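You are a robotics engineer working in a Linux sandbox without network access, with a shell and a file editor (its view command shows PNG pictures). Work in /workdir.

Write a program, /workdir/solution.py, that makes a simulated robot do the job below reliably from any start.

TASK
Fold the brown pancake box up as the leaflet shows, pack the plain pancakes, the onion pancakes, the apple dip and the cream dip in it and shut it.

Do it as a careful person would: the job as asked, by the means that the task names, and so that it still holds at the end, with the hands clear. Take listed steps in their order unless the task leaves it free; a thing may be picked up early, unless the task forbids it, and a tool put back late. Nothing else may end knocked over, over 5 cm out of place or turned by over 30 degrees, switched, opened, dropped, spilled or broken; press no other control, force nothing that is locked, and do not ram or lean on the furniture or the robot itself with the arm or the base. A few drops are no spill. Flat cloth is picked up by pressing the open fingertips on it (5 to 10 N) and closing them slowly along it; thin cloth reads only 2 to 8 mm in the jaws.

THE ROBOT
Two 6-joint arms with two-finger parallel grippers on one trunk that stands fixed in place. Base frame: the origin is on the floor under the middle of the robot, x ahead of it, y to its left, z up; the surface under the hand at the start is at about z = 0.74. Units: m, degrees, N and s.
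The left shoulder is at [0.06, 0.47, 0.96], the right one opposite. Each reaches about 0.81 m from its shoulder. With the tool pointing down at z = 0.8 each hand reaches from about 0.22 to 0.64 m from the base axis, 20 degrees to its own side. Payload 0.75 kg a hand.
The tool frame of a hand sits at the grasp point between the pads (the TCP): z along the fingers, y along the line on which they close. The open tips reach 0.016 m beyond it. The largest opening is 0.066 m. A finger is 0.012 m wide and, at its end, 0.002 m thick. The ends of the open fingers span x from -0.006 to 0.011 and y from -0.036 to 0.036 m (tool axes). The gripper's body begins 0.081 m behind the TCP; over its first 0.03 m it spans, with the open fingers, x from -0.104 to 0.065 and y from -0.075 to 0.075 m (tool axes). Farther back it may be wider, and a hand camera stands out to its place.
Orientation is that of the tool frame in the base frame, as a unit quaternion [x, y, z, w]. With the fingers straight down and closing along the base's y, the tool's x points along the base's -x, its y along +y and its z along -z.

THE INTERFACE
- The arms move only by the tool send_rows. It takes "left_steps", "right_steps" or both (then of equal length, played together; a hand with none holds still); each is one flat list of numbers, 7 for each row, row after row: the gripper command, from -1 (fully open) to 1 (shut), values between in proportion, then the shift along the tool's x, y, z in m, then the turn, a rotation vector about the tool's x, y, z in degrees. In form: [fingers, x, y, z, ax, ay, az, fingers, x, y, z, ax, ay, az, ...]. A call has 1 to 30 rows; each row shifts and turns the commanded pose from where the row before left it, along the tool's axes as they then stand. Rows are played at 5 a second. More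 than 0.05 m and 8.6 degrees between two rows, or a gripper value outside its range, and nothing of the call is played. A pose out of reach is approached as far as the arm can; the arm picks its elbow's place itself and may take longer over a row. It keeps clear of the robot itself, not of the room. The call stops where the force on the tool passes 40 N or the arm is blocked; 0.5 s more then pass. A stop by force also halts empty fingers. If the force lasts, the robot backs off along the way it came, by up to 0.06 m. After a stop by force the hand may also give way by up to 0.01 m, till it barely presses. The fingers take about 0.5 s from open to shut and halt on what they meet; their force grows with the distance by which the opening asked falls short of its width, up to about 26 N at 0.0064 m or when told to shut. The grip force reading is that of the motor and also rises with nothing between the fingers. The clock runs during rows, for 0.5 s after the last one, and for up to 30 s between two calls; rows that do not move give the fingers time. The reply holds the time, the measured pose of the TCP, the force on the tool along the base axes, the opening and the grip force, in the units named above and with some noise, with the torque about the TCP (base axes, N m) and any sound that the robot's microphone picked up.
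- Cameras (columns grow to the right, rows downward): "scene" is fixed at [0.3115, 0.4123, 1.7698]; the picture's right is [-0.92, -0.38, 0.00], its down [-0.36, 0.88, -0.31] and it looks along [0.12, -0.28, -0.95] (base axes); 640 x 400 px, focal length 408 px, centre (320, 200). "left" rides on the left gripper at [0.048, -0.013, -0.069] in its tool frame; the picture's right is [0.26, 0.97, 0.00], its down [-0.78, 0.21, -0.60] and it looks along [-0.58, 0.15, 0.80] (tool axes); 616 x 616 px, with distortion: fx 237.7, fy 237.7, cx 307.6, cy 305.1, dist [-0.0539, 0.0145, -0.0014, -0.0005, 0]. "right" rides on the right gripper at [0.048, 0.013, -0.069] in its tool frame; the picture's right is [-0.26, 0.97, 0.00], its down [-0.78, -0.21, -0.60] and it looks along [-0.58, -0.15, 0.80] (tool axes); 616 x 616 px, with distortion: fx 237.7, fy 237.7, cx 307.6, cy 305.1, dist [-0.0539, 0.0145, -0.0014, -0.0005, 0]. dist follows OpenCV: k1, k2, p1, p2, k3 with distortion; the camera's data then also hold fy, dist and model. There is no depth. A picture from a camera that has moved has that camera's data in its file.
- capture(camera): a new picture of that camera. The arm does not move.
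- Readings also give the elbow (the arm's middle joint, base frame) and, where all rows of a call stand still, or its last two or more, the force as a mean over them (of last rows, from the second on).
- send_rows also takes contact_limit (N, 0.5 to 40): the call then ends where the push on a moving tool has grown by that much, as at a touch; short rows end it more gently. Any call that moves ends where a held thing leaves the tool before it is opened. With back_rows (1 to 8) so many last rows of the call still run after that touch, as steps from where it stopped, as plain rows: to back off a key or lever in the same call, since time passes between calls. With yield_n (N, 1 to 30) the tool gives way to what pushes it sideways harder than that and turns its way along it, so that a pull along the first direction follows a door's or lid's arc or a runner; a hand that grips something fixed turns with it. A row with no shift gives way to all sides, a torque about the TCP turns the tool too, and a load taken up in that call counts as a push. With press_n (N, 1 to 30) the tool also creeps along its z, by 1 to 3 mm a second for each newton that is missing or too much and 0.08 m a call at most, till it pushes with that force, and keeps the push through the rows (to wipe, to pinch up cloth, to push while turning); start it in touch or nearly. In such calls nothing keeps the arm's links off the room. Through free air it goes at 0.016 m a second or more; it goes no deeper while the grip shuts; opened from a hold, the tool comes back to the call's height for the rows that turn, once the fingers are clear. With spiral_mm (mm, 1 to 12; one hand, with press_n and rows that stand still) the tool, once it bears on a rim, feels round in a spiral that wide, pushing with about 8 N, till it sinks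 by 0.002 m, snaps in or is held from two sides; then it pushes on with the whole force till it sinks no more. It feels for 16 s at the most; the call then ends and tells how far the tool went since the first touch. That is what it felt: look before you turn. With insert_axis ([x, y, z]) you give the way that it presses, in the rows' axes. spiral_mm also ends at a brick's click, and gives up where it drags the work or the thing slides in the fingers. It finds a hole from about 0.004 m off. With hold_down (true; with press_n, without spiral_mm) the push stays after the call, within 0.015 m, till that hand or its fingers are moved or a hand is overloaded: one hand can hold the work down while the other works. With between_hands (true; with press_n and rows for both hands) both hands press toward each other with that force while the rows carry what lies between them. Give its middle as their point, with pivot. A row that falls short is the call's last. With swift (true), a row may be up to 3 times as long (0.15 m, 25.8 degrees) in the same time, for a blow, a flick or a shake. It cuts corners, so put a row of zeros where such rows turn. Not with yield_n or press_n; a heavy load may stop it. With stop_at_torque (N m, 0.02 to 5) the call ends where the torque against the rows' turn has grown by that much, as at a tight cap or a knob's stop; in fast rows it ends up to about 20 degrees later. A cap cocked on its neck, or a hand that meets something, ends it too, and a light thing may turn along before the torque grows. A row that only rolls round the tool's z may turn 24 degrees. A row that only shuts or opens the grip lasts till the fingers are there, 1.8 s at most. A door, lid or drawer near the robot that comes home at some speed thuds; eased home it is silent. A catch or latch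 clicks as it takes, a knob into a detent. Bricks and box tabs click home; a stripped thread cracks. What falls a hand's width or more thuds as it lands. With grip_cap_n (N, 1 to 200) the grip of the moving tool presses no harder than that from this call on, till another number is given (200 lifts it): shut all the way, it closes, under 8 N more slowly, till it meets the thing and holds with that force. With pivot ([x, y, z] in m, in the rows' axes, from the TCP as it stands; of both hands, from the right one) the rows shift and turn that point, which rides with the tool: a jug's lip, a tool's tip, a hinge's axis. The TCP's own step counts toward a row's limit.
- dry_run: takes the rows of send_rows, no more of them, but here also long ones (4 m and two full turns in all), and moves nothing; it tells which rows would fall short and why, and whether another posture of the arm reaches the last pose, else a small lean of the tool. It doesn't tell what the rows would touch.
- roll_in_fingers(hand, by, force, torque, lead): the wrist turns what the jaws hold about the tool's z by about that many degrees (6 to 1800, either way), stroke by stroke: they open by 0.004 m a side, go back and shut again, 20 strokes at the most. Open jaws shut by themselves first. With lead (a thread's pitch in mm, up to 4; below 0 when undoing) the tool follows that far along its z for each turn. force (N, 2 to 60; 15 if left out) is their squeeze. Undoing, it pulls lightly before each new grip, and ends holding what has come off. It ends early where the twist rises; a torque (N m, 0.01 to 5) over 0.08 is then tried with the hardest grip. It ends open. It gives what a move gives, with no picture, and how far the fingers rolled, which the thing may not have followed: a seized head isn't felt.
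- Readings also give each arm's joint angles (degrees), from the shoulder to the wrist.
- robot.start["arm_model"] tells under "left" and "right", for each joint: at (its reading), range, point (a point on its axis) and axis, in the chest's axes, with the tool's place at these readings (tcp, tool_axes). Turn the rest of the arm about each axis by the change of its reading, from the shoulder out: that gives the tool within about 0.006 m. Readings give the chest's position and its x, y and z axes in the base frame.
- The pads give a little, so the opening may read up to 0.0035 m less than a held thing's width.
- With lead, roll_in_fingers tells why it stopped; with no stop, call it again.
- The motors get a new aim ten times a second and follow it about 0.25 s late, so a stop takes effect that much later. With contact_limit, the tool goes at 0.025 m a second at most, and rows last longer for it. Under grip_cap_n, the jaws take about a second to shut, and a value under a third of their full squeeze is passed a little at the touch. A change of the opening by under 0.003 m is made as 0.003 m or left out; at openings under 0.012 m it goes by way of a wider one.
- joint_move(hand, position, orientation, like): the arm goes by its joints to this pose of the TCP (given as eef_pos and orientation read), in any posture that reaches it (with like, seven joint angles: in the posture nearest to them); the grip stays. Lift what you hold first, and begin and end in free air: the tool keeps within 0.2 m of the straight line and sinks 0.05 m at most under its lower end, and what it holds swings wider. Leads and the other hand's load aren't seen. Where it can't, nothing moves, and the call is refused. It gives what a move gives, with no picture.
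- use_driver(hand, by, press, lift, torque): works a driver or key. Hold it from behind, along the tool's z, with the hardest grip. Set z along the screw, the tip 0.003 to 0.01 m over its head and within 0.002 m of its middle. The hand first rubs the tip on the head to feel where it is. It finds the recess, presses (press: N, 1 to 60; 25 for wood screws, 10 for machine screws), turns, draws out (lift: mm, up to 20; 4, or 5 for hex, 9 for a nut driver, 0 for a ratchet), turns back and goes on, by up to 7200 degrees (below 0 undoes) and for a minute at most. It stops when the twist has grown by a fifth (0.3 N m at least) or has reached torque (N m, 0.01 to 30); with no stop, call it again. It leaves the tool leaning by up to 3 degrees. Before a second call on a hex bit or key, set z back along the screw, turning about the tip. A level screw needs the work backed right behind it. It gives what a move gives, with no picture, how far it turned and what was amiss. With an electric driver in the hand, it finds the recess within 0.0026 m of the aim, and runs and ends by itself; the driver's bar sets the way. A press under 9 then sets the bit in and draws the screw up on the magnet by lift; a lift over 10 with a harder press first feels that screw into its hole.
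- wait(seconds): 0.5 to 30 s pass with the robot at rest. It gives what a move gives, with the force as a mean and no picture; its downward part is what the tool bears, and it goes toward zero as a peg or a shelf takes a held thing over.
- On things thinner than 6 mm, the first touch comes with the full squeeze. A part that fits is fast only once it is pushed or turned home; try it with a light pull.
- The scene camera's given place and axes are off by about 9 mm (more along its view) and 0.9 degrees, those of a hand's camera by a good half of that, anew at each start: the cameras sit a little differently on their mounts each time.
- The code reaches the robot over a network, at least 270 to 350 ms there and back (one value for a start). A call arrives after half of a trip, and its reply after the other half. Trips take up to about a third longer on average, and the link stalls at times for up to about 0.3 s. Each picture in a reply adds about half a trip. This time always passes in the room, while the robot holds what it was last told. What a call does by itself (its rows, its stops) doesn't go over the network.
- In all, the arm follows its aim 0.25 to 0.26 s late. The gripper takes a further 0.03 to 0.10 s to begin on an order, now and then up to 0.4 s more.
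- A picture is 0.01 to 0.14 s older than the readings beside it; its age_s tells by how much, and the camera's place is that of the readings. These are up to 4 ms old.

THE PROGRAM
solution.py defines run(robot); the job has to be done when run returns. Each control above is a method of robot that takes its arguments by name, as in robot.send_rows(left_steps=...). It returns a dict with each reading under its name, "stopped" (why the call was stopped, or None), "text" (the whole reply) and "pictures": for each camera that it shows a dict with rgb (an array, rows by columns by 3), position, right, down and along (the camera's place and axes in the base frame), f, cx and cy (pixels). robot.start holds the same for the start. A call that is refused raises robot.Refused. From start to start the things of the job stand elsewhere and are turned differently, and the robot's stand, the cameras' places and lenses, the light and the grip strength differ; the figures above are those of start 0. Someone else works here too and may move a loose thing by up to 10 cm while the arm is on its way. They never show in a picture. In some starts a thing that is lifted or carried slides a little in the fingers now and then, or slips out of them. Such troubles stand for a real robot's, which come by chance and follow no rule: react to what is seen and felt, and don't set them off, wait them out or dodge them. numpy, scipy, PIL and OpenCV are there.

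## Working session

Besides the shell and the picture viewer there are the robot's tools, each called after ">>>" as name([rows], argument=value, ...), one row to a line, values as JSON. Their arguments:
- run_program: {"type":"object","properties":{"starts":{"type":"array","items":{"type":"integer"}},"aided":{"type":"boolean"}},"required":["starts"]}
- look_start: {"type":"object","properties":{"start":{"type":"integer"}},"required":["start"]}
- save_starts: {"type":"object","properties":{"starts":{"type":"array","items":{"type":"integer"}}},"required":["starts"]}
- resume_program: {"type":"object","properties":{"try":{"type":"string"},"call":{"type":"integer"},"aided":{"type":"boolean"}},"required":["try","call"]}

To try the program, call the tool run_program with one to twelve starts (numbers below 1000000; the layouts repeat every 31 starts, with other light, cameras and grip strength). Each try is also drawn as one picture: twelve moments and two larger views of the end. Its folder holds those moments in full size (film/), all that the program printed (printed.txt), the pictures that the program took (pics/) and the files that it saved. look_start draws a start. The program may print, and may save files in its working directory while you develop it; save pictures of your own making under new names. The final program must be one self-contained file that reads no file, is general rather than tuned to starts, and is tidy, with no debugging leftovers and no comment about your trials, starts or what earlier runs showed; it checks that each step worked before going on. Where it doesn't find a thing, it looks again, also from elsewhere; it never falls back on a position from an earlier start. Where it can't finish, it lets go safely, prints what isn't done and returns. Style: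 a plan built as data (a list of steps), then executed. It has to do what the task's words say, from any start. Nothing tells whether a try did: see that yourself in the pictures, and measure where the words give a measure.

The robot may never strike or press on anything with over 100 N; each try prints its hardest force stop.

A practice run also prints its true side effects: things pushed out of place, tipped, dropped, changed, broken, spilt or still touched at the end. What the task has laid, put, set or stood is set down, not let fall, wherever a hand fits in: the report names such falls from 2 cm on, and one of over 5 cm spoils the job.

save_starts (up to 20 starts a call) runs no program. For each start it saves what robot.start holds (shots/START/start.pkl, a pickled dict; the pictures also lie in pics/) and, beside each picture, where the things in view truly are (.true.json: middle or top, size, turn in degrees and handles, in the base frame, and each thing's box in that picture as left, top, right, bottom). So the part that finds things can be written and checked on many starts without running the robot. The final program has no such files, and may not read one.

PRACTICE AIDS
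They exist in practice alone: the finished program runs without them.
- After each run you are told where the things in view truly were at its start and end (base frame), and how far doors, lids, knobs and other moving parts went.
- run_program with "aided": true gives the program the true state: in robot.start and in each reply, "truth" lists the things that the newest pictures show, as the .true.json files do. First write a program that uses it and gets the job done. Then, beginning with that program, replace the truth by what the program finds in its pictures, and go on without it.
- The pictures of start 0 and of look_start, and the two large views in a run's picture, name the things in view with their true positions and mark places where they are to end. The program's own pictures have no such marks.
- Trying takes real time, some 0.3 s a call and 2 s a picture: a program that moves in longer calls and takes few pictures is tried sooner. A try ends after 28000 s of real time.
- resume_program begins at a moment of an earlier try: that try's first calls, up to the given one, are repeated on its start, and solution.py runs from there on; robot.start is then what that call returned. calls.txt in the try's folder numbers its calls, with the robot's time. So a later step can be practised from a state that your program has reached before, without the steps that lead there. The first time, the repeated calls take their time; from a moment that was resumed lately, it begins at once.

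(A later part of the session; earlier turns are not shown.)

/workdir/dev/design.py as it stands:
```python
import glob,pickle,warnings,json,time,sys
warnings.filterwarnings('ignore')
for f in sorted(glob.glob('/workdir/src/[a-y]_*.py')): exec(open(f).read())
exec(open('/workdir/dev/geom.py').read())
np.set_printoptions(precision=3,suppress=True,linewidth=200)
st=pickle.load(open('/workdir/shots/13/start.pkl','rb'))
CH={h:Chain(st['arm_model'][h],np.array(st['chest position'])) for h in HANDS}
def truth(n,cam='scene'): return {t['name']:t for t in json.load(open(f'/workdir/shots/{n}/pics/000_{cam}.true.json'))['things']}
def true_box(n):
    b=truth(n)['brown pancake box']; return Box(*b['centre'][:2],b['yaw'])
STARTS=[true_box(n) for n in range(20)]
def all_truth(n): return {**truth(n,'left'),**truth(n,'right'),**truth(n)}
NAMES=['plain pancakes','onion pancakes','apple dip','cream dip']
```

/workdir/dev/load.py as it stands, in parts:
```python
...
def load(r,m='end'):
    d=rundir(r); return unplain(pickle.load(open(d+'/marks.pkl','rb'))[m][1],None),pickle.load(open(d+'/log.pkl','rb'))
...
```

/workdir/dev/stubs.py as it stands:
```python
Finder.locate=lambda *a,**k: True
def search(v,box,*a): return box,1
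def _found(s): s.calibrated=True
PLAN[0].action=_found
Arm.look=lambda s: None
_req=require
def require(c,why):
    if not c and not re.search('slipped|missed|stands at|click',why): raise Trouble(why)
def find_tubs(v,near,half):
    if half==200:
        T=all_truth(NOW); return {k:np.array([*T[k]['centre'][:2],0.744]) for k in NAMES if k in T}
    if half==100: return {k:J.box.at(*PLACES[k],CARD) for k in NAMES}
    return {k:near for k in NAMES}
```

>>> run_program(starts=[20])

```text
start 20: the program ran to its end; ended at 1439 s after 571 calls; force stops 0; side effects: none; picture: runs/069_start20/film.png
truly, at the start (base frame, m): brown pancake box middle [0.308, 0.198, 0.741], turned -59.0 degrees; plain pancakes middle [0.443, -0.145, 0.757], turned -109.0 degrees; brown pancake box inside top [0.311, 0.201, 0.743], turned -59.0 degrees; onion pancakes middle [0.325, -0.191, 0.757], turned -109.0 degrees; apple dip middle [0.416, -0.223, 0.757], turned -109.0 degrees; cream dip middle [0.352, -0.114, 0.757], turned -109.0 degrees; small red tray middle [0.384, -0.168, 0.746], turned -109.0 degrees; brown pancake box right outer wall middle [0.377, 0.082, 0.741], turned to 0.0 degrees (shut 90.0, open 0.0); brown pancake box front wall middle [0.222, 0.147, 0.741], turned to 0.0 degrees (shut 90.0, open 0.0); brown pancake box back wall middle [0.394, 0.25, 0.741], turned to -0.0 degrees (shut 90.0, open 0.0); brown pancake box right front ear middle [0.289, 0.035, 0.741], turned to -0.0 degrees (shut 90.0, open 0.0); brown pancake box right wall top middle [0.395, 0.052, 0.741], turned to 0.0 degrees (shut 90.0, open 0.0); brown pancake box right back ear middle [0.46, 0.137, 0.741], turned to 0.0 degrees (shut 90.0, open 0.0); brown pancake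 box right inner wall middle [0.412, 0.023, 0.741], turned to 0.0 degrees (shut 90.0, open 0.0); brown pancake box left outer wall middle [0.239, 0.314, 0.741], turned to 0.0 degrees (shut 90.0, open 0.0); brown pancake box left front ear middle [0.156, 0.26, 0.741], turned to -0.0 degrees (shut 90.0, open 0.0)
truly, at the end (base frame, m): brown pancake box middle [0.426, 0.206, 0.741], turned -86.0 degrees; plain pancakes middle [0.459, 0.244, 0.756], turned -160.0 degrees; brown pancake box inside top [0.43, 0.207, 0.743], turned -86.0 degrees; onion pancakes middle [0.464, 0.174, 0.756], turned -166.0 degrees; apple dip middle [0.395, 0.239, 0.756], turned -155.0 degrees; cream dip middle [0.269, 0.198, 0.753], turned -88.0 degrees; small red tray middle [0.384, -0.168, 0.746], turned -109.0 degrees; brown pancake box left lid wing middle [0.487, 0.326, 0.874], turned to 1.1 degrees (shut 90.0, open 0.0); brown pancake box left wall top middle [0.42, 0.306, 0.804], turned to 94.2 degrees (shut 90.0, open 0.0); brown pancake box left outer wall middle [0.419, 0.31, 0.773], turned to 89.6 degrees (shut 90.0, open 0.0); brown pancake box left inner wall middle [0.42, 0.303, 0.773], turned to 85.1 degrees (shut 90.0, open 0.0); brown pancake box tuck flap middle [0.494, 0.211, 0.967], turned to -0.0 degrees (shut 90.0, open 0.0); brown pancake box right lid wing middle [0.502, 0.095, 0.874], turned to 0.1 degrees (shut 90.0, open 0.0); brown pancake box lid middle [0.495, 0.211, 0.872], turned to 0.4 degrees (shut 90.0, open 0.0); brown pancake box front wall middle [0.357, 0.202, 0.773], turned to 89.5 degrees (shut 90.0, open 0.0); brown pancake box right wall top middle [0.432, 0.106, 0.805], turned to 89.4 degrees (shut 90.0, open 0.0)
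truly, parts that move: brown pancake box right outer wall turns from 90 (shut) to 0 (open) degrees: 0 at the start, -1.3 to 90.4 on the way, 89.6 at the end; brown pancake box front wall turns from 90 (shut) to 0 (open) degrees: 0 at the start, 0 to 150.7 on the way, 89.5 at the end; brown pancake box back wall turns from 90 (shut) to 0 (open) degrees: -0 at the start, -0 to 153.4 on the way, 89.7 at the end; brown pancake box right front ear turns from 90 (shut) to 0 (open) degrees: -0 at the start, -35 to 167.8 on the way, 89.6 at the end; brown pancake box right wall top turns from 90 (shut) to 0 (open) degrees: 0 at the start, -0.4 to 97.1 on the way, 89.4 at the end; brown pancake box right back ear turns from 90 (shut) to 0 (open) degrees: 0 at the start, -37.1 to 157.3 on the way, 89.6 at the end; brown pancake box right inner wall turns from 90 (shut) to 0 (open) degrees: 0 at the start, 0 to 110.2 on the way, 90 at the end; brown pancake box left outer wall turns from 90 (shut) to 0 (open) degrees: 0 at the start, -1.3 to 90.5 on the way, 89.6 at the end
eam dip is no longer there.
  fit [1.8 2.4 0. ] 353 agree 0.91 left outer 89 lid 1
#493 looked l(-362,-104,221) e(1.3,0.1,0.9) F(0,1,4) op65.5 | 
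== 30' pack the cream dip #493 t=1278 
tubs {}
tubs {}
tubs {}
tubs {}
tubs {'onion pancakes': array([0.46, 0.17, 0.74])}
Could not pack the cream dip: the cream dip is not to be found.
  fit [-2.8  2.4 -2. ] 360 agree 0.90 left outer 89 lid 1
#519 looked l(-362,-103,221) e(1.0,1.0,0.6) F(1,1,5) op65.5 | 
== 30'' pack the cream dip #519 t=1331 
tubs {'onion pancakes': array([0.46, 0.17, 0.74]), 'plain pancakes': array([0.46, 0.24, 0.74]), 'apple dip': array([0.39, 0.24, 0.74])}
tubs {'onion pancakes': array([0.46, 0.17, 0.74]), 'plain pancakes': array([0.46, 0.24, 0.74]), 'apple dip': array([0.39, 0.24, 0.74])}
tubs {'onion pancakes': array([0.46, 0.17, 0.74]), 'plain pancakes': array([0.46, 0.24, 0.74]), 'apple dip': array([0.39, 0.24, 0.74])}
tubs {'onion pancakes': array([0.46, 0.17, 0.74]), 'plain pancakes': array([0.46, 0.24, 0.74]), 'apple dip': array([0.39, 0.24, 0.74])}
tubs {'onion pancakes': array([0.46, 0.17, 0.74]), 'plain pancakes': array([0.46, 0.24, 0.74]), 'apple dip': array([0.39, 0.24, 0.74])}
Could not pack the cream dip: the cream dip is not to be found.
  fit [2.3 2.5 0. ] 369 agree 0.91 left outer 89 lid 1
#545 looked l(-362,-102,220) e(1.8,1.6,-0.1) F(0,1,2) op65.5 | 
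== 30''' pack the cream dip #545 t=1385 
tubs {'onion pancakes': array([0.46, 0.17, 0.74]), 'plain pancakes': array([0.46, 0.24, 0.74]), 'apple dip': array([0.39, 0.24, 0.74])}
tubs {'onion pancakes': array([0.46, 0.17, 0.74]), 'plain pancakes': array([0.46, 0.24, 0.74]), 'apple dip': array([0.39, 0.24, 0.74])}
tubs {'onion pancakes': array([0.46, 0.17, 0.74]), 'plain pancakes': array([0.46, 0.24, 0.74]), 'apple dip': array([0.39, 0.24, 0.74])}
tubs {'onion pancakes': array([0.46, 0.17, 0.74]), 'plain pancakes': array([0.46, 0.24, 0.74]), 'apple dip': array([0.39, 0.24, 0.74])}
tubs {'onion pancakes': array([0.46, 0.17, 0.74]), 'plain pancakes': array([0.46, 0.24, 0.74]), 'apple dip': array([0.39, 0.24, 0.74])}
Could not pack the cream dip: the cream dip is not to be found.
  fit [-3.   2.4 -2. ] 361 agree 0.90 left outer 89 lid 1
#571 looked l(-361,-103,221) e(2.2,0.9,0.8) F(0,-0,4) op65.5 | 
Stopped, since 4 tries to pack the cream dip have failed. Not done: pack the cream dip; bend the lid's end flap; bend the lid's left wing; bend the lid's right wing; lower the lid; shut the lid; take the hands away.
== end  #571 t=1439
```

>>> run_program(starts=[21])

```text
start 21: the program ran to its end; ended at 269 s after 118 calls; force stops 0; side effects: none; picture: runs/070_start21/film.png
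truly, at the start (base frame, m): brown pancake box middle [0.432, 0.36, 0.741], turned -84.0 degrees; plain pancakes middle [0.611, -0.036, 0.757], turned -104.0 degrees; brown pancake box inside top [0.436, 0.36, 0.743], turned -84.0 degrees; onion pancakes middle [0.498, -0.093, 0.757], turned -104.0 degrees; apple dip middle [0.591, -0.116, 0.757], turned -104.0 degrees; cream dip middle [0.518, -0.013, 0.757], turned -104.0 degrees; brown pancake box back wall middle [0.532, 0.37, 0.741], turned to -0.0 degrees (shut 90.0, open 0.0); brown pancake box left outer wall middle [0.418, 0.494, 0.741], turned to 0.0 degrees (shut 90.0, open 0.0); brown pancake box front wall middle [0.332, 0.349, 0.741], turned to 0.0 degrees (shut 90.0, open 0.0); brown pancake box left back ear middle [0.517, 0.501, 0.741], turned to 0.0 degrees (shut 90.0, open 0.0); brown pancake box left wall top middle [0.414, 0.529, 0.741], turned to 0.0 degrees (shut 90.0, open 0.0); brown pancake box right outer wall middle [0.446, 0.225, 0.741], turned to 0.0 degrees (shut 90.0, open 0.0); brown pancake box left front ear middle [0.32, 0.48, 0.741], turned to -0.0 degrees (shut 90.0, open 0.0); brown pancake box right back ear middle [0.545, 0.24, 0.741], turned to 0.0 degrees (shut 90.0, open 0.0); brown pancake box lid middle [0.631, 0.381, 0.741], turned to 0.0 degrees (shut 90.0, open 0.0); brown pancake box left inner wall middle [0.411, 0.563, 0.741], turned to 0.0 degrees (shut 90.0, open 0.0)
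truly, at the end (base frame, m): brown pancake box middle [0.433, 0.355, 0.742], turned -83.0 degrees; plain pancakes middle [0.611, -0.036, 0.757], turned -104.0 degrees; brown pancake box inside top [0.437, 0.355, 0.743], turned -83.0 degrees; onion pancakes middle [0.498, -0.093, 0.757], turned -104.0 degrees; apple dip middle [0.591, -0.116, 0.757], turned -104.0 degrees; cream dip middle [0.518, -0.013, 0.757], turned -104.0 degrees; brown pancake box left front ear middle [0.318, 0.472, 0.742], turned to 0.0 degrees (shut 90.0, open 0.0); brown pancake box left inner wall middle [0.407, 0.557, 0.742], turned to -0.0 degrees (shut 90.0, open 0.0); brown pancake box left wall top middle [0.411, 0.523, 0.742], turned to -0.0 degrees (shut 90.0, open 0.0); brown pancake box left outer wall middle [0.415, 0.488, 0.742], turned to 0.0 degrees (shut 90.0, open 0.0); brown pancake box left back ear middle [0.515, 0.491, 0.76], turned to 36.9 degrees (shut 90.0, open 0.0); brown pancake box front wall middle [0.333, 0.342, 0.742], turned to 0.0 degrees (shut 90.0, open 0.0); brown pancake box back wall middle [0.533, 0.368, 0.742], turned to -0.0 degrees (shut 90.0, open 0.0); brown pancake box left lid wing middle [0.618, 0.495, 0.742], turned to 0.0 degrees (shut 90.0, open 0.0); small red tray middle [0.555, -0.064, 0.746], turned -104.0 degrees; brown pancake box right front ear middle [0.351, 0.212, 0.742], turned to 0.0 degrees (shut 90.0, open 0.0)
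truly, parts that move: brown pancake box back wall turns from 90 (shut) to 0 (open) degrees: -0 at the start, -0 to -0 on the way, -0 at the end; brown pancake box left outer wall turns from 90 (shut) to 0 (open) degrees: 0 at the start, 0 to 0 on the way, 0 at the end; brown pancake box front wall turns from 90 (shut) to 0 (open) degrees: 0 at the start, 0 to 0 on the way, 0 at the end; brown pancake box left back ear turns from 90 (shut) to 0 (open) degrees: 0 at the start, 0 to 76.6 on the way, 36.9 at the end; brown pancake box left wall top turns from 90 (shut) to 0 (open) degrees: 0 at the start, 0 to 0 on the way, -0 at the end; brown pancake box right outer wall turns from 90 (shut) to 0 (open) degrees: 0 at the start, 0 to 0 on the way, 0 at the end; brown pancake box left front ear turns from 90 (shut) to 0 (open) degrees: -0 at the start, -0 to -0 on the way, 0 at the end; brown pancake box right back ear turns from 90 (shut) to 0 (open) degrees: 0 at the start, 0 to 0 on the way, 0 at the end
.1  0. ] 496 agree 1.00 back wall -0 left outer -0
#76 looked l(-218,-106,221) e(-3.0,0.1,0.8) F(-0,0,4) op66.1 | 
== 1'' lift the left back ear #76 t=177 
  fit [ 0.1 -0.3 -0. ] 93 agree 0.93
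#81 pinched l(-167,93,0) e(-1.7,-0.7,0.3) F(-1,-4,14) op59.2 | 
#82 raised l(-143,93,50) e(-1.8,-0.9,-1.6) F(-4,-5,13) op59.2 | 
#83 eased l(-161,93,29) e(-1.6,-1.0,-0.2) F(1,9,4) op59.2 | 
#85 off l(-152,92,106) e(-1.0,-2.4,-1.7) F(1,2,-7) op66.1 | 
  fit [-3.1  0.   0.1] 497 agree 1.00 left back ear 31
#91 looked l(-218,-109,222) e(-1.6,-2.9,2.2) F(0,-1,4) op66.1 | 
== 2'' raise the back wall #91 t=214 
Could not raise the back wall: the left arm does not reach [0.55 0.54 0.83].
  fit [-2.6 -2.5 -0. ] 495 agree 1.00 back wall -0 left outer -0
#97 looked l(-218,-106,222) e(-2.4,-0.2,2.3) F(0,1,4) op66.1 | 
== 1''' lift the left back ear #97 t=225 
  fit [ 0.1 -0.4  0. ] 96 agree 0.91
#102 pinched l(-163,92,-0) e(2.0,-1.6,-0.4) F(1,3,14) op55.6 | 
#103 raised l(-141,91,48) e(0.3,-3.4,-4.1) F(-3,-7,10) op53.2 | 
#104 eased l(-158,91,29) e(1.3,-3.3,-0.8) F(3,9,2) op51.1 | 
#106 off l(-151,90,106) e(-0.4,-3.8,-1.8) F(0,2,-7) op66.1 | 
  fit [1.8 0.7 0.5] 495 agree 1.00 left back ear 38
#112 looked l(-217,-105,220) e(0.3,-1.8,0.2) F(1,0,3) op66.1 | 
== 2''' raise the back wall #112 t=258 
Could not raise the back wall: the left arm does not reach [0.55 0.54 0.83].
  fit [-2.8 -2.6  0. ] 497 agree 1.00 back wall -0 left outer -0
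#118 looked l(-219,-105,220) e(-2.5,-1.5,0.5) F(0,0,3) op66.1 | 
Stopped, since 4 tries to raise the back wall have failed. Not done: raise the back wall; lift the left inner wall; lift the front wall; raise the front wall; crease the front wall; crease the back wall; swing in the left back ear; swing in the left front ear; square the left back ear; square the left front ear; stand the long walls upright for the left end; raise the left outer wall; roll the left inner wall down; press the left tabs home; turn the box round; lift the right inner wall; swing in the right back ear; swing in the right front ear; square the right back ear; square the right front ear; stand the long walls upright for the right end; raise the right outer wall; roll the right inner wall down; press the right tabs home; turn the box back; pack the plain pancakes; pack the onion pancakes; pack the apple dip; pack the cream dip; bend the lid's end flap; bend the lid's left wing; bend the lid's right wing; lower the lid; shut the lid; take the hands away.
== end  #118 t=269
```

```bash
cd /workdir && ls -la --time-style=full-iso runs/069_start20/solution.py runs/069_start20/printed.txt runs/070_start21/solution.py runs/070_start21/printed.txt; grep -n "" runs/069_start20/printed.txt | awk '/== 27 /{p=1} p' | cut -c1-230 | head -110
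```

```text
-rw-r--r-- 1 agent agent 18515 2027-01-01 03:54:38.022340673 +0000 runs/069_start20/printed.txt
-rw-r--r-- 1 agent agent 79291 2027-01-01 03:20:25.135609744 +0000 runs/069_start20/solution.py
-rw-r--r-- 1 agent agent  4274 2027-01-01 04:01:22.926355472 +0000 runs/070_start21/printed.txt
-rw-r--r-- 1 agent agent 79291 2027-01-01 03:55:50.081173537 +0000 runs/070_start21/solution.py
188:== 27 pack the plain pancakes #354 t=942 
189:tubs {'plain pancakes': array([ 0.44, -0.15,  0.74]), 'onion pancakes': array([ 0.33, -0.19,  0.74]), 'cream dip': array([ 0.35, -0.11,  0.74]), 'apple dip': array([ 0.42, -0.22,  0.74])}
190:spot plain pancakes [ 0.44 -0.15  0.74] 2
191:spot plain pancakes [ 0.44 -0.15  0.74] 0
192:#361 around r(354,-4,22) e(1.7,0.1,-0.3) F(5,-6,4) op66.0 | 
193:#362 gripped r(353,-3,22) e(0.8,1.1,-0.3) F(6,-7,3) op50.6 | 
194:#363 carry r(353,-5,57) e(1.1,-0.5,-2.6) F(-0,-0,-8) op49.2 | 
195:#364 carry r(76,-144,58) e(0.9,-0.2,-2.3) F(23,-11,2) op49.2 | 
196:#365 carry r(75,-143,43) e(-0.4,0.5,0.8) F(-3,2,3) op49.2 | 
197:#366 down r(75,-144,17) e(-0.2,0.1,-0.3) F(-4,2,3) op49.2 | 
198:#368 off r(94,-155,104) e(-1.0,-1.9,-0.3) F(-18,9,-4) op61.2 | 
199:  fit [-0.2 -0.1 -0.1] 102 agree 0.95
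200:#373 looked l(-201,-19,122) e(-0.5,1.3,1.6) F(0,-0,3) op65.8 | 
201:spot plain pancakes [0.29 0.12 0.74] 3
202:spot plain pancakes [0.29 0.12 0.74] 1
203:#380 around l(72,-143,19) e(1.2,0.7,0.6) F(1,0,3) op65.8 | 
204:#381 gripped l(71,-142,17) e(-0.2,1.4,-1.2) F(-7,-4,2) op50.9 | 
205:#382 carry l(72,-143,94) e(0.6,0.4,-2.0) F(3,0,-8) op49.4 | 
206:#383 carry l(-36,36,95) e(-1.0,0.5,-1.3) F(5,4,-6) op49.4 | 
207:#384 carry l(-36,37,46) e(-0.8,2.0,0.6) F(-0,2,4) op49.4 | 
208:#385 down l(-37,36,21) e(-2.1,1.3,0.8) F(-4,-4,7) op49.4 | 
209:#387 off l(-35,-2,100) e(0.4,1.1,-1.4) F(6,7,-7) op61.4 | 
210:in box {'plain pancakes': array([-37.05,  34.24])}
211:== 28 pack the onion pancakes #389 t=1024 
212:spot onion pancakes [ 0.33 -0.19  0.74] 1
213:spot onion pancakes [ 0.33 -0.19  0.74] 1
214:#394 around r(391,-124,21) e(1.0,-0.9,-0.7) F(5,-6,4) op66.0 | 
215:#395 gripped r(391,-122,21) e(1.1,0.6,-1.0) F(5,-5,3) op50.6 | 
216:#396 carry r(391,-124,58) e(1.6,-1.1,-2.4) F(1,-1,-8) op49.9 | 
217:#397 carry r(75,-145,57) e(0.4,-1.7,-2.8) F(23,-12,1) op49.9 | 
218:#398 carry r(74,-144,41) e(-1.5,-0.4,-1.0) F(-3,2,4) op49.9 | 
219:#399 down r(74,-144,16) e(-1.1,-0.6,-1.0) F(-4,2,4) op49.9 | 
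220:#401 off r(93,-155,103) e(-1.8,-2.3,-1.0) F(-22,10,-4) op61.9 | 
221:  fit [-0.   0.2 -0. ] 83 agree 0.94
222:#407 looked l(-200,-19,121) e(0.2,1.3,0.5) F(1,0,4) op66.0 | 
223:spot onion pancakes [0.29 0.12 0.74] 4
224:spot onion pancakes [0.29 0.12 0.74] 0
225:#414 around l(73,-143,18) e(1.3,1.1,0.1) F(2,-0,4) op66.0 | 
226:#415 gripped l(71,-143,17) e(-0.2,1.7,-1.0) F(-5,-1,4) op49.9 | 
227:#416 carry l(72,-143,94) e(0.8,1.2,-2.5) F(2,1,-8) op49.4 | 
228:#417 carry l(35,37,94) e(-0.4,1.6,-2.3) F(11,8,-7) op49.4 | 
229:#418 carry l(34,37,44) e(-0.7,2.0,-0.6) F(2,2,4) op49.4 | 
230:#419 down l(34,37,21) e(-1.4,2.2,0.6) F(-3,-4,7) op49.4 | 
231:#421 off l(35,-2,100) e(-0.1,1.4,-1.6) F(8,8,-7) op61.7 | 
232:in box {'plain pancakes': array([-36.07,  34.16]), 'onion pancakes': array([34.1 , 35.08])}
233:== 29 pack the apple dip #423 t=1110 
234:spot apple dip [ 0.42 -0.22  0.74] 2
235:spot apple dip [ 0.42 -0.22  0.74] 0
236:#428 around r(428,-33,21) e(1.9,-0.3,-0.5) F(5,-8,5) op66.0 | 
237:#429 gripped r(427,-32,22) e(0.9,0.5,-0.4) F(2,-4,2) op50.9 | 
238:#430 carry r(429,-33,58) e(2.2,-0.7,-2.2) F(0,2,-8) op50.9 | 
239:#431 carry r(77,-145,57) e(1.3,-1.5,-2.5) F(23,-10,2) op50.9 | 
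240:#432 carry r(75,-145,43) e(-0.7,-1.2,0.8) F(-4,1,3) op50.9 | 
241:#433 down r(75,-145,17) e(-0.7,-1.1,-0.2) F(-2,0,4) op50.9 | 
242:#435 off r(94,-154,104) e(-1.4,-1.7,-0.7) F(-22,10,-3) op61.9 | 
243:  fit [-0.1 -0.  -0. ] 82 agree 0.92
244:#441 looked l(-200,-19,120) e(-0.3,1.4,0.2) F(0,1,3) op65.5 | 
245:spot apple dip [0.28 0.12 0.74] 4
246:spot apple dip [0.28 0.12 0.74] 0
247:#448 around l(72,-145,17) e(-0.6,0.4,-0.8) F(-2,-1,4) op65.5 | 
248:#449 gripped l(72,-145,17) e(0.0,0.1,-1.4) F(-4,-3,4) op51.8 | 
249:#450 carry l(72,-146,94) e(-0.0,-1.1,-2.4) F(0,-0,-8) op51.6 | 
250:#451 carry l(-35,-28,95) e(-0.2,0.8,-0.7) F(-5,-8,1) op51.6 | 
251:#452 carry l(-35,-28,45) e(-0.1,1.3,-0.1) F(1,1,4) op51.6 | 
252:#453 down l(-36,-28,20) e(-0.8,1.4,0.4) F(1,-0,6) op51.6 | 
253:#455 off l(-36,-28,108) e(-0.7,0.6,-1.9) F(0,0,-8) op61.7 | 
254:in box {'plain pancakes': array([-37.02,  35.21]), 'onion pancakes': array([33.15, 36.14]), 'apple dip': array([-35.74, -28.97])}
255:== 30 pack the cream dip #457 t=1195 
256:spot cream dip [ 0.35 -0.12  0.74] 1
257:spot cream dip [ 0.35 -0.12  0.74] 0
258:#462 around r(315,-91,21) e(1.2,-1.4,-1.3) F(6,-8,4) op66.0 | 
259:#463 gripped r(314,-90,21) e(0.6,0.2,-1.3) F(8,-7,3) op51.6 | 
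260:#464 carry r(316,-91,57) e(1.9,-0.9,-2.6) F(-0,1,-8) op51.6 | 
261:#465 carry r(77,-145,58) e(1.5,-1.8,-2.0) F(22,-11,0) op51.6 | 
262:#466 carry r(76,-145,42) e(0.4,-1.5,-0.3) F(-2,2,4) op51.6 | 
263:#467 down r(76,-145,15) e(1.0,-1.7,-1.8) F(7,-3,3) op51.6 | 
264:#469 off r(94,-154,104) e(-1.0,-1.7,-0.5) F(-22,12,-3) op61.7 | 
265:  fit [ 0.2 -0.2  0.1] 101 agree 0.91
266:#475 looked l(-200,-19,120) e(-0.1,0.4,0.1) F(1,1,2) op65.5 | 
267:spot cream dip [0.28 0.12 0.74] 3
268:Could not pack the cream dip: the cream dip is no longer there.
269:  fit [1.8 2.4 0. ] 353 agree 0.91 left outer 89 lid 1
270:#493 looked l(-362,-104,221) e(1.3,0.1,0.9) F(0,1,4) op65.5 | 
271:== 30' pack the cream dip #493 t=1278 
272:tubs {}
273:tubs {}
274:tubs {}
275:tubs {}
276:tubs {'onion pancakes': array([0.46, 0.17, 0.74])}
277:Could not pack the cream dip: the cream dip is not to be found.
278:  fit [-2.8  2.4 -2. ] 360 agree 0.90 left outer 89 lid 1
279:#519 looked l(-362,-103,221) e(1.0,1.0,0.6) F(1,1,5) op65.5 | 
280:== 30'' pack the cream dip #519 t=1331 
281:tubs {'onion pancakes': array([0.46, 0.17, 0.74]), 'plain pancakes': array([0.46, 0.24, 0.74]), 'apple dip': array([0.39, 0.24, 0.74])}
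282:tubs {'onion pancakes': array([0.46, 0.17, 0.74]), 'plain pancakes': array([0.46, 0.24, 0.74]), 'apple dip': array([0.39, 0.24, 0.74])}
283:tubs {'onion pancakes': array([0.46, 0.17, 0.74]), 'plain pancakes': array([0.46, 0.24, 0.74]), 'apple dip': array([0.39, 0.24, 0.74])}
284:tubs {'onion pancakes': array([0.46, 0.17, 0.74]), 'plain pancakes': array([0.46, 0.24, 0.74]), 'apple dip': array([0.39, 0.24, 0.74])}
285:tubs {'onion pancakes': array([0.46, 0.17, 0.74]), 'plain pancakes': array([0.46, 0.24, 0.74]), 'apple dip': array([0.39, 0.24, 0.74])}
286:Could not pack the cream dip: the cream dip is not to be found.
287:  fit [2.3 2.5 0. ] 369 agree 0.91 left outer 89 lid 1
288:#545 looked l(-362,-102,220) e(1.8,1.6,-0.1) F(0,1,2) op65.5 | 
289:== 30''' pack the cream dip #545 t=1385 
290:tubs {'onion pancakes': array([0.46, 0.17, 0.74]), 'plain pancakes': array([0.46, 0.24, 0.74]), 'apple dip': array([0.39, 0.24, 0.74])}
291:tubs {'onion pancakes': array([0.46, 0.17, 0.74]), 'plain pancakes': array([0.46, 0.24, 0.74]), 'apple dip': array([0.39, 0.24, 0.74])}
292:tubs {'onion pancakes': array([0.46, 0.17, 0.74]), 'plain pancakes': array([0.46, 0.24, 0.74]), 'apple dip': array([0.39, 0.24, 0.74])}
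293:tubs {'onion pancakes': array([0.46, 0.17, 0.74]), 'plain pancakes': array([0.46, 0.24, 0.74]), 'apple dip': array([0.39, 0.24, 0.74])}
294:tubs {'onion pancakes': array([0.46, 0.17, 0.74]), 'plain pancakes': array([0.46, 0.24, 0.74]), 'apple dip': array([0.39, 0.24, 0.74])}
295:Could not pack the cream dip: the cream dip is not to be found.
296:  fit [-3.   2.4 -2. ] 361 agree 0.90 left outer 89 lid 1
297:#571 looked l(-361,-103,221) e(2.2,0.9,0.8) F(0,-0,4) op65.5 | 
```

View /workdir/runs/069_start20/film.png

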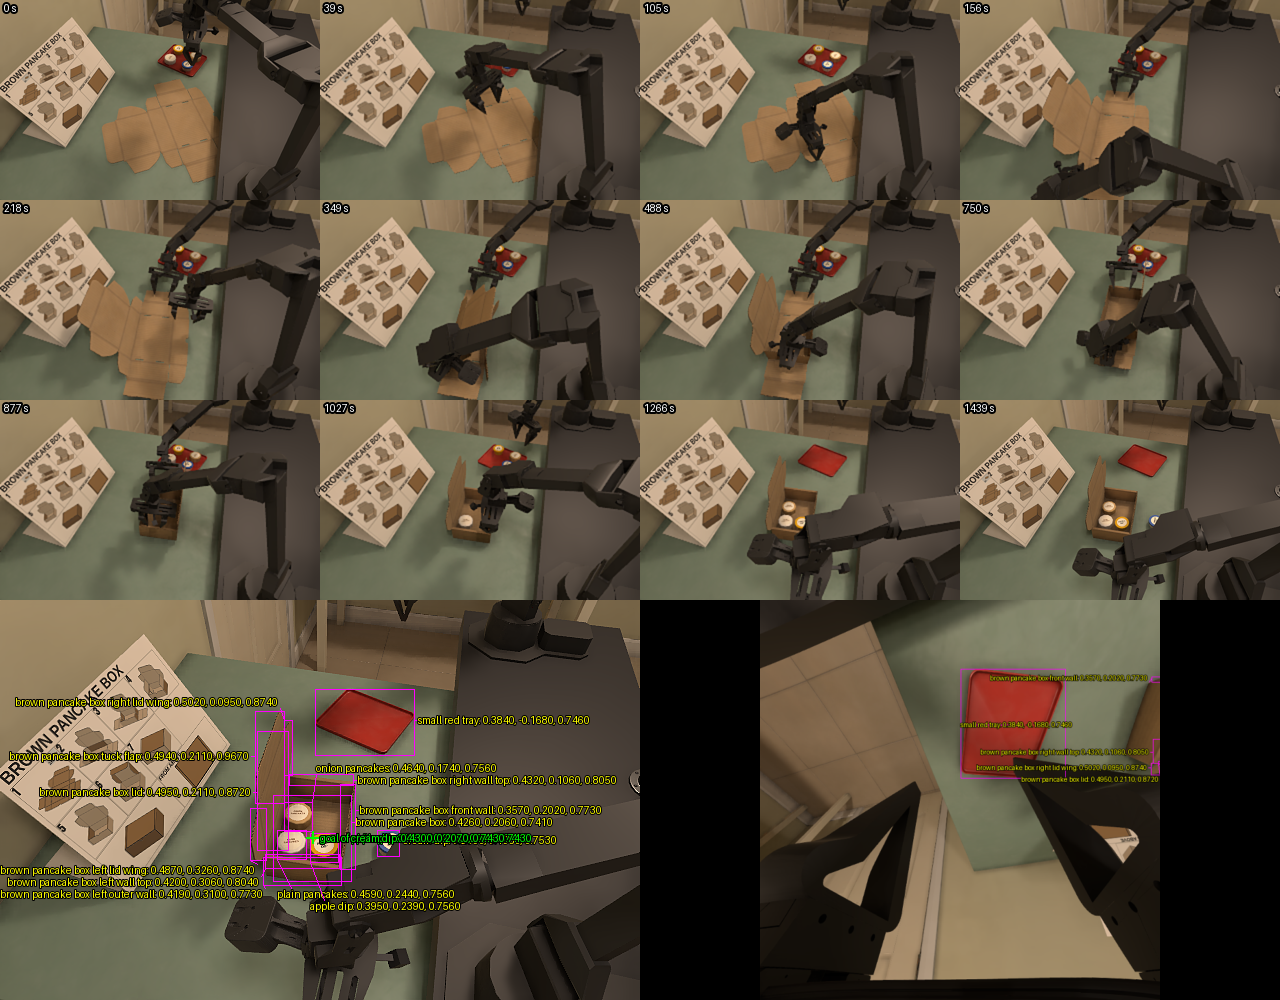

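```bash
cd /workdir && cat dev/mock.py; cat dev/load.py; head -30 runs/070_start21/printed.txt | cut -c1-200; sed -n '476,493p' runs/069_start20/calls.txt | tr '\n' ';'
```

```text
# mock.py exp.py start | run mark : kinematic dry run with clearance checks (perception stubbed)
import sys,io,contextlib,os
ARGS=sys.argv[1:]
exec(open('/workdir/dev/load.py').read())
class Refused(Exception): pass
class Mock:
    Refused=Refused
    def __init__(s,start):
        s.start=start; s.st={k:v for k,v in start.items() if k!='truth'}; s.st['text']=''; s.ch={h:Chain(start['arm_model'][h],np.array(start['chest position'])) for h in HANDS}
        s.cmd={h:(np.array(s.st[h+'_eef_pos']),Rotation.from_quat(s.st[h+'_orientation']).as_matrix()) for h in HANDS}
        s.q={h:np.array(s.st[h+'_joint angles'])[MOVING_JOINTS] for h in HANDS}
    def put(s,h,p,R,like=None):
        q,m=s.ch[h].solve(p,R,s.q[h] if like is None else like)
        if m>0.002: print('MOCK: out of reach',h,p,m,q.round(0))
        if like is None and np.abs(q-s.q[h]).max()>22: print('MOCK: joint jump',h,s.q[h].round(0),q.round(0))
        s.q[h]=q; s.cmd[h]=(p,R); a=getattr(J,h); qq=a.q_goal if like is None else q; p,R=s.ch[h].pose(qq)
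        s.st[h+'_eef_pos']=list(p); s.st[h+'_orientation']=list(Rotation.from_matrix(R).as_quat()); s.st[h+'_joint angles']=list(np.insert(qq,2,0))
    def send_rows(s,**kw):
        for h in s.ch:
            if h+'_steps' in kw:
                rows=np.reshape(kw[h+'_steps'],(-1,7)); assert len(rows)<=30
                for r in rows:
                    assert np.linalg.norm(r[1:4])<=0.05 and np.linalg.norm(r[4:])<=8.6,r
                    p,R=s.cmd[h]; s.put(h,p+R@r[1:4],R@from_rotvec(r[4:])); s.st[h+'_opening']=max((1-r[0])*0.033,0.0022)
        s.st['clock']+=0.8+0.2*len(rows); return dict(s.st)
    def joint_move(s,hand,position,orientation,like=None):
        s.put(hand,np.array(position),Rotation.from_quat(orientation).as_matrix(),np.array(like)[MOVING_JOINTS]); return dict(s.st)
    def capture(s,camera): return dict(stopped=None,pictures=s.start['pictures'])
    def wait(s,seconds): return dict(s.st)
from scipy.spatial import cKDTree
STEP=''; LIM=float(os.environ.get('LIM',8)); WAY=None
def check(arm,items):
    worst={}; Q=[]; other=J.right if arm is J.left else J.left; O=cKDTree(arm_cloud(other.chain,other.name,other.q_goal,other.goal.gap)[0])
    for k,(box,gap,q) in enumerate(items):
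        Q.append(q); W,tag=arm_cloud(arm.chain,arm.name,q,gap); c={}
        if box is not None:
            for n in PANELS:
                d=panel_dist(box,n,W)
                if not TRAVEL: d[tag=='tip']=99
                i=d.argmin(); c[n]=(d[i],tag[i])
            c.update({k_:v for k_,v in clear(arm.chain,arm.name,q,gap,box,PANELS).items() if k_ not in PANELS})
        d=O.query(W)[0]; c['arm']=(d.min()/MM-15,tag[d.argmin()])
        for n,v in c.items():
            if v[0]<worst.get(n,(LIM,))[0]: worst[n]=(*v,k)
    Q=np.array(Q); L=arm.chain.limits; m=min((Q-L[:,0]).min(),(L[:,1]-Q).min()); q5=np.abs(Q[:,4]).min()
    txt=' '.join(f'{n}:{v[0]:.0f}({v[1]}@{v[2]}/{len(items)})' for n,v in worst.items())+(f' LIMIT {m:.0f} {Q[np.minimum(Q-L[:,0],L[:,1]-Q).min(1).argmin()].round(0)}' if m<8 else '')+(f' Q5 {q5:.0f}' if q5<20 else '')+(f' ELBOW {Q[:,2].min():.0f}' if Q[:,2].min()<35 else '')
    if txt and (not os.environ.get('T') or TRAVEL or 'guard' in txt or 'LIMIT' in txt):
        import traceback; fr=[f for f in traceback.extract_stack() if f.filename=='<string>' and f.name not in ('play','move','travel','steer','lead','check','play2','travel2','steer2','grip','<module>','main')]
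        print('  !',STEP,arm.name[0],'/'.join(f'{f.name}:{f.lineno}' for f in fr[-2:]),txt)
_play=Arm.play; _steer=Folder.steer
def play2(self,track,**kw):
    if WAY is None: items=[(J.box,p.gap,q) for p,q in track]
    else:
        items=[]; k=0
        for p,q in track:
            items.append((WAY[min(k,len(WAY)-1)][0],p.gap,q))
            if k<len(WAY) and np.allclose(p.tcp,WAY[k][1].tcp,atol=1e-6) and np.allclose(p.axes,WAY[k][1].axes,atol=1e-6): k+=1
    if items: check(self,items)
    return _play(self,track,**kw)
def steer2(self,way,*a,**kw):
    global WAY
    WAY=way
    try: return _steer(self,way,*a,**kw)
    finally: WAY=None
TRAVEL=False; _travel=Arm.travel
def travel2(*a,**k):
    global TRAVEL
    TRAVEL=True
    try: return _travel(*a,**k)
    finally: TRAVEL=False
Arm.travel=travel2; Arm.play=play2; Folder.steer=steer2
exec(open('/workdir/dev/stubs.py').read())
def say(label,arm=None):
    if os.environ.get('V'): a=arm or J.left; print(label,a.q.round(0),J.box.local(a.point()).round(0))
def mark(name,what=''):
  global STEP
  STEP=name
  if not os.environ.get('T'): print('==',name,what,'calls',J.robot.n,'t %.0f'%J.robot.clock)
exec(open(ARGS[0]).read())
if len(ARGS)==3 and '_' in ARGS[1]:
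    job,L=load(ARGS[1],ARGS[2]); n=NOW=int(ARGS[1].split('start')[1])%31; s0=pickle.load(open(f'/workdir/shots/{n}/start.pkl','rb')); m=Mock(s0); R_=Logged(m,0); J=job; J.robot=R_
    for h in HANDS:
        a=getattr(J,h); a.robot=R_; m.q[h]=a.q.copy(); m.put(h,*a.aim)
    todo=[None]
else: todo=ARGS[1:]
for n in todo:
    if n is not None:
        n=NOW=int(n); print('start',n); R_=Logged(Mock(pickle.load(open(f'/workdir/shots/{n}/start.pkl','rb'))),0); J=TOP()(R_); J.box=STARTS[n]
        for h in HANDS: getattr(J,h).anchor(REST[h])
    try: main(J)
    except Trouble as e:
        import traceback; print('TROUBLE',e,[f'{f.name}:{f.lineno}' for f in traceback.extract_tb(e.__traceback__)][2:])
    mark('end')
exec(open('/workdir/dev/design.py').read())
STATE=None; exec(open('/workdir/dev/harness.py').read()); np.set_printoptions(precision=3)
def rundir(r): return glob.glob(f'/workdir/runs/{r}*')[0]
def load(r,m='end'):
    d=rundir(r); return unplain(pickle.load(open(d+'/marks.pkl','rb'))[m][1],None),pickle.load(open(d+'/log.pkl','rb'))
def views(job,log,h):
    out=[]; a=getattr(job,h)
    for i,(n,kw,r) in enumerate(log):
        if h+'_eef_pos' in r: a.read(r); last=r
        if n=='capture' and kw['camera']==h:
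            class R_:
                def capture(camera): return r
            a.robot=R_; v=a.look(); v.raw=r['pictures'][h]['rgb']; v.opening=a.opening; v.truth=last.get('truth'); v.call=i; out.append(v)
    return out
== 0 find the flat box #0 t=0 
calib [ 0.11 -0.   -0.09 -2.02  0.56  0.74 -0.27  1.25  2.01 -9.75  0.08 -0.42 -0.05  1.14 11.96  0.47] 1869
left agree [1.   0.98 0.99 1.   0.98 0.99 0.99 0.97] box 0.4310561403295446 0.3636034354548431 -83.52580936390518
calib [ 0.23  0.27 -0.37 -4.68 -0.8  -3.13 -3.46  0.2  -1.97 -0.58 -0.08  0.29 -0.06 13.8  -6.85  2.42] 1371
right agree [0.99 0.98 1.   0.99 0.99 0.98] box 0.45250104945542935 0.3493954947239839 -85.10760340795757
twist 1.581794044052387 shift [1.32 3.69 0.  ]
== 1 lift the left back ear #34 t=84 
  fit [0.5 0.1 0. ] 100 agree 0.93
#39 pinched l(-165,94,-0) e(-0.1,0.1,-0.2) F(-0,1,14) op59.8 | 
#40 raised l(-141,93,52) e(0.1,-0.7,-0.2) F(-4,-7,14) op58.8 | 
#41 eased l(-159,93,29) e(0.1,-0.6,0.1) F(3,11,1) op58.8 | 
#43 off l(-151,92,106) e(-0.0,-2.4,-2.0) F(0,2,-7) op65.8 | 
  fit [2.3 2.1 0.1] 488 agree 1.00 left back ear 21
#49 looked l(-215,-108,222) e(-1.1,0.3,2.0) F(-0,1,5) op65.8 | 
== 2 raise the back wall #49 t=118 
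Could not raise the back wall: the left arm does not reach [0.56 0.54 0.83].
  fit [-2.6  2.4  0. ] 490 agree 1.00 back wall 0 left outer -0
#55 looked l(-215,-108,223) e(-1.5,-0.2,2.8) F(-1,-0,4) op65.8 | 
== 1' lift the left back ear #55 t=129 
  fit [-0.4 -0.2 -0.1] 94 agree 0.87
#60 pinched l(-163,94,-0) e(2.2,-0.5,-0.3) F(0,-2,16) op59.2 | 
#61 raised l(-141,93,48) e(0.2,-1.4,-3.5) F(-4,-7,10) op55.6 | 
#62 eased l(-158,92,29) e(1.0,-1.6,-0.5) F(3,12,2) op54.2 | 
#64 off l(-152,92,106) e(-0.7,-1.6,-2.0) F(-1,2,-8) op66.1 | 
  fit [-2.2 -0.   0.6] 491 agree 0.99 left back ear 36
#70 looked l(-217,-108,222) e(-2.1,-1.9,2.2) F(-1,-0,4) op66.1 | 
== 2' raise the back wall #70 t=166 
Could not raise the back wall: the left arm does not reach [0.56 0.54 0.83].
  fit [-2.4  2.1  0. ] 496 agree 1.00 back wall -0 left outer -0
#76 looked l(-218,-106,221) e(-3.0,0.1,0.8) F(-0,0,4) op66.1 | 
476 1245.5 s send_rows;477 1248.1 s send_rows;478 1251.8 s send_rows;479 1252.1 s capture;480 1255.0 s send_rows;481 1255.3 s capture;482 1256.9 s send_rows;483 1258.3 s send_rows;484 1260.8 s send_rows;485 1262.4 s send_rows;486 1266.3 s send_rows;487 1267.5 s send_rows;488 1268.8 s send_rows;489 1272.0 s send_rows;490 1272.4 s capture;491 1274.9 s send_rows;492 1275.2 s capture;493 1278.2 s send_rows;
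```

```bash
cd /workdir && python3 - <<'E'
import pickle,numpy as np,cv2
log=pickle.load(open('runs/069_start20/log.pkl','rb'))
ims=[]
for i in range(476,520):
    n,kw,r=log[i]
    if n=='capture':
        im=r['pictures'][kw['camera']]['rgb'][...,::-1].copy()
        im=cv2.resize(im,(400,400)); cv2.putText(im,f"{i} {kw['camera']}",(5,20),0,0.7,(0,255,255),2); ims.append(im)
print(len(ims))
ims=ims[:12]+[np.zeros_like(ims[0])]*(12-len(ims))
cv2.imwrite('/tmp/m.png',np.vstack([np.hstack(ims[k:k+4]) for k in (0,4,8)]))
E
```

```text
13
```

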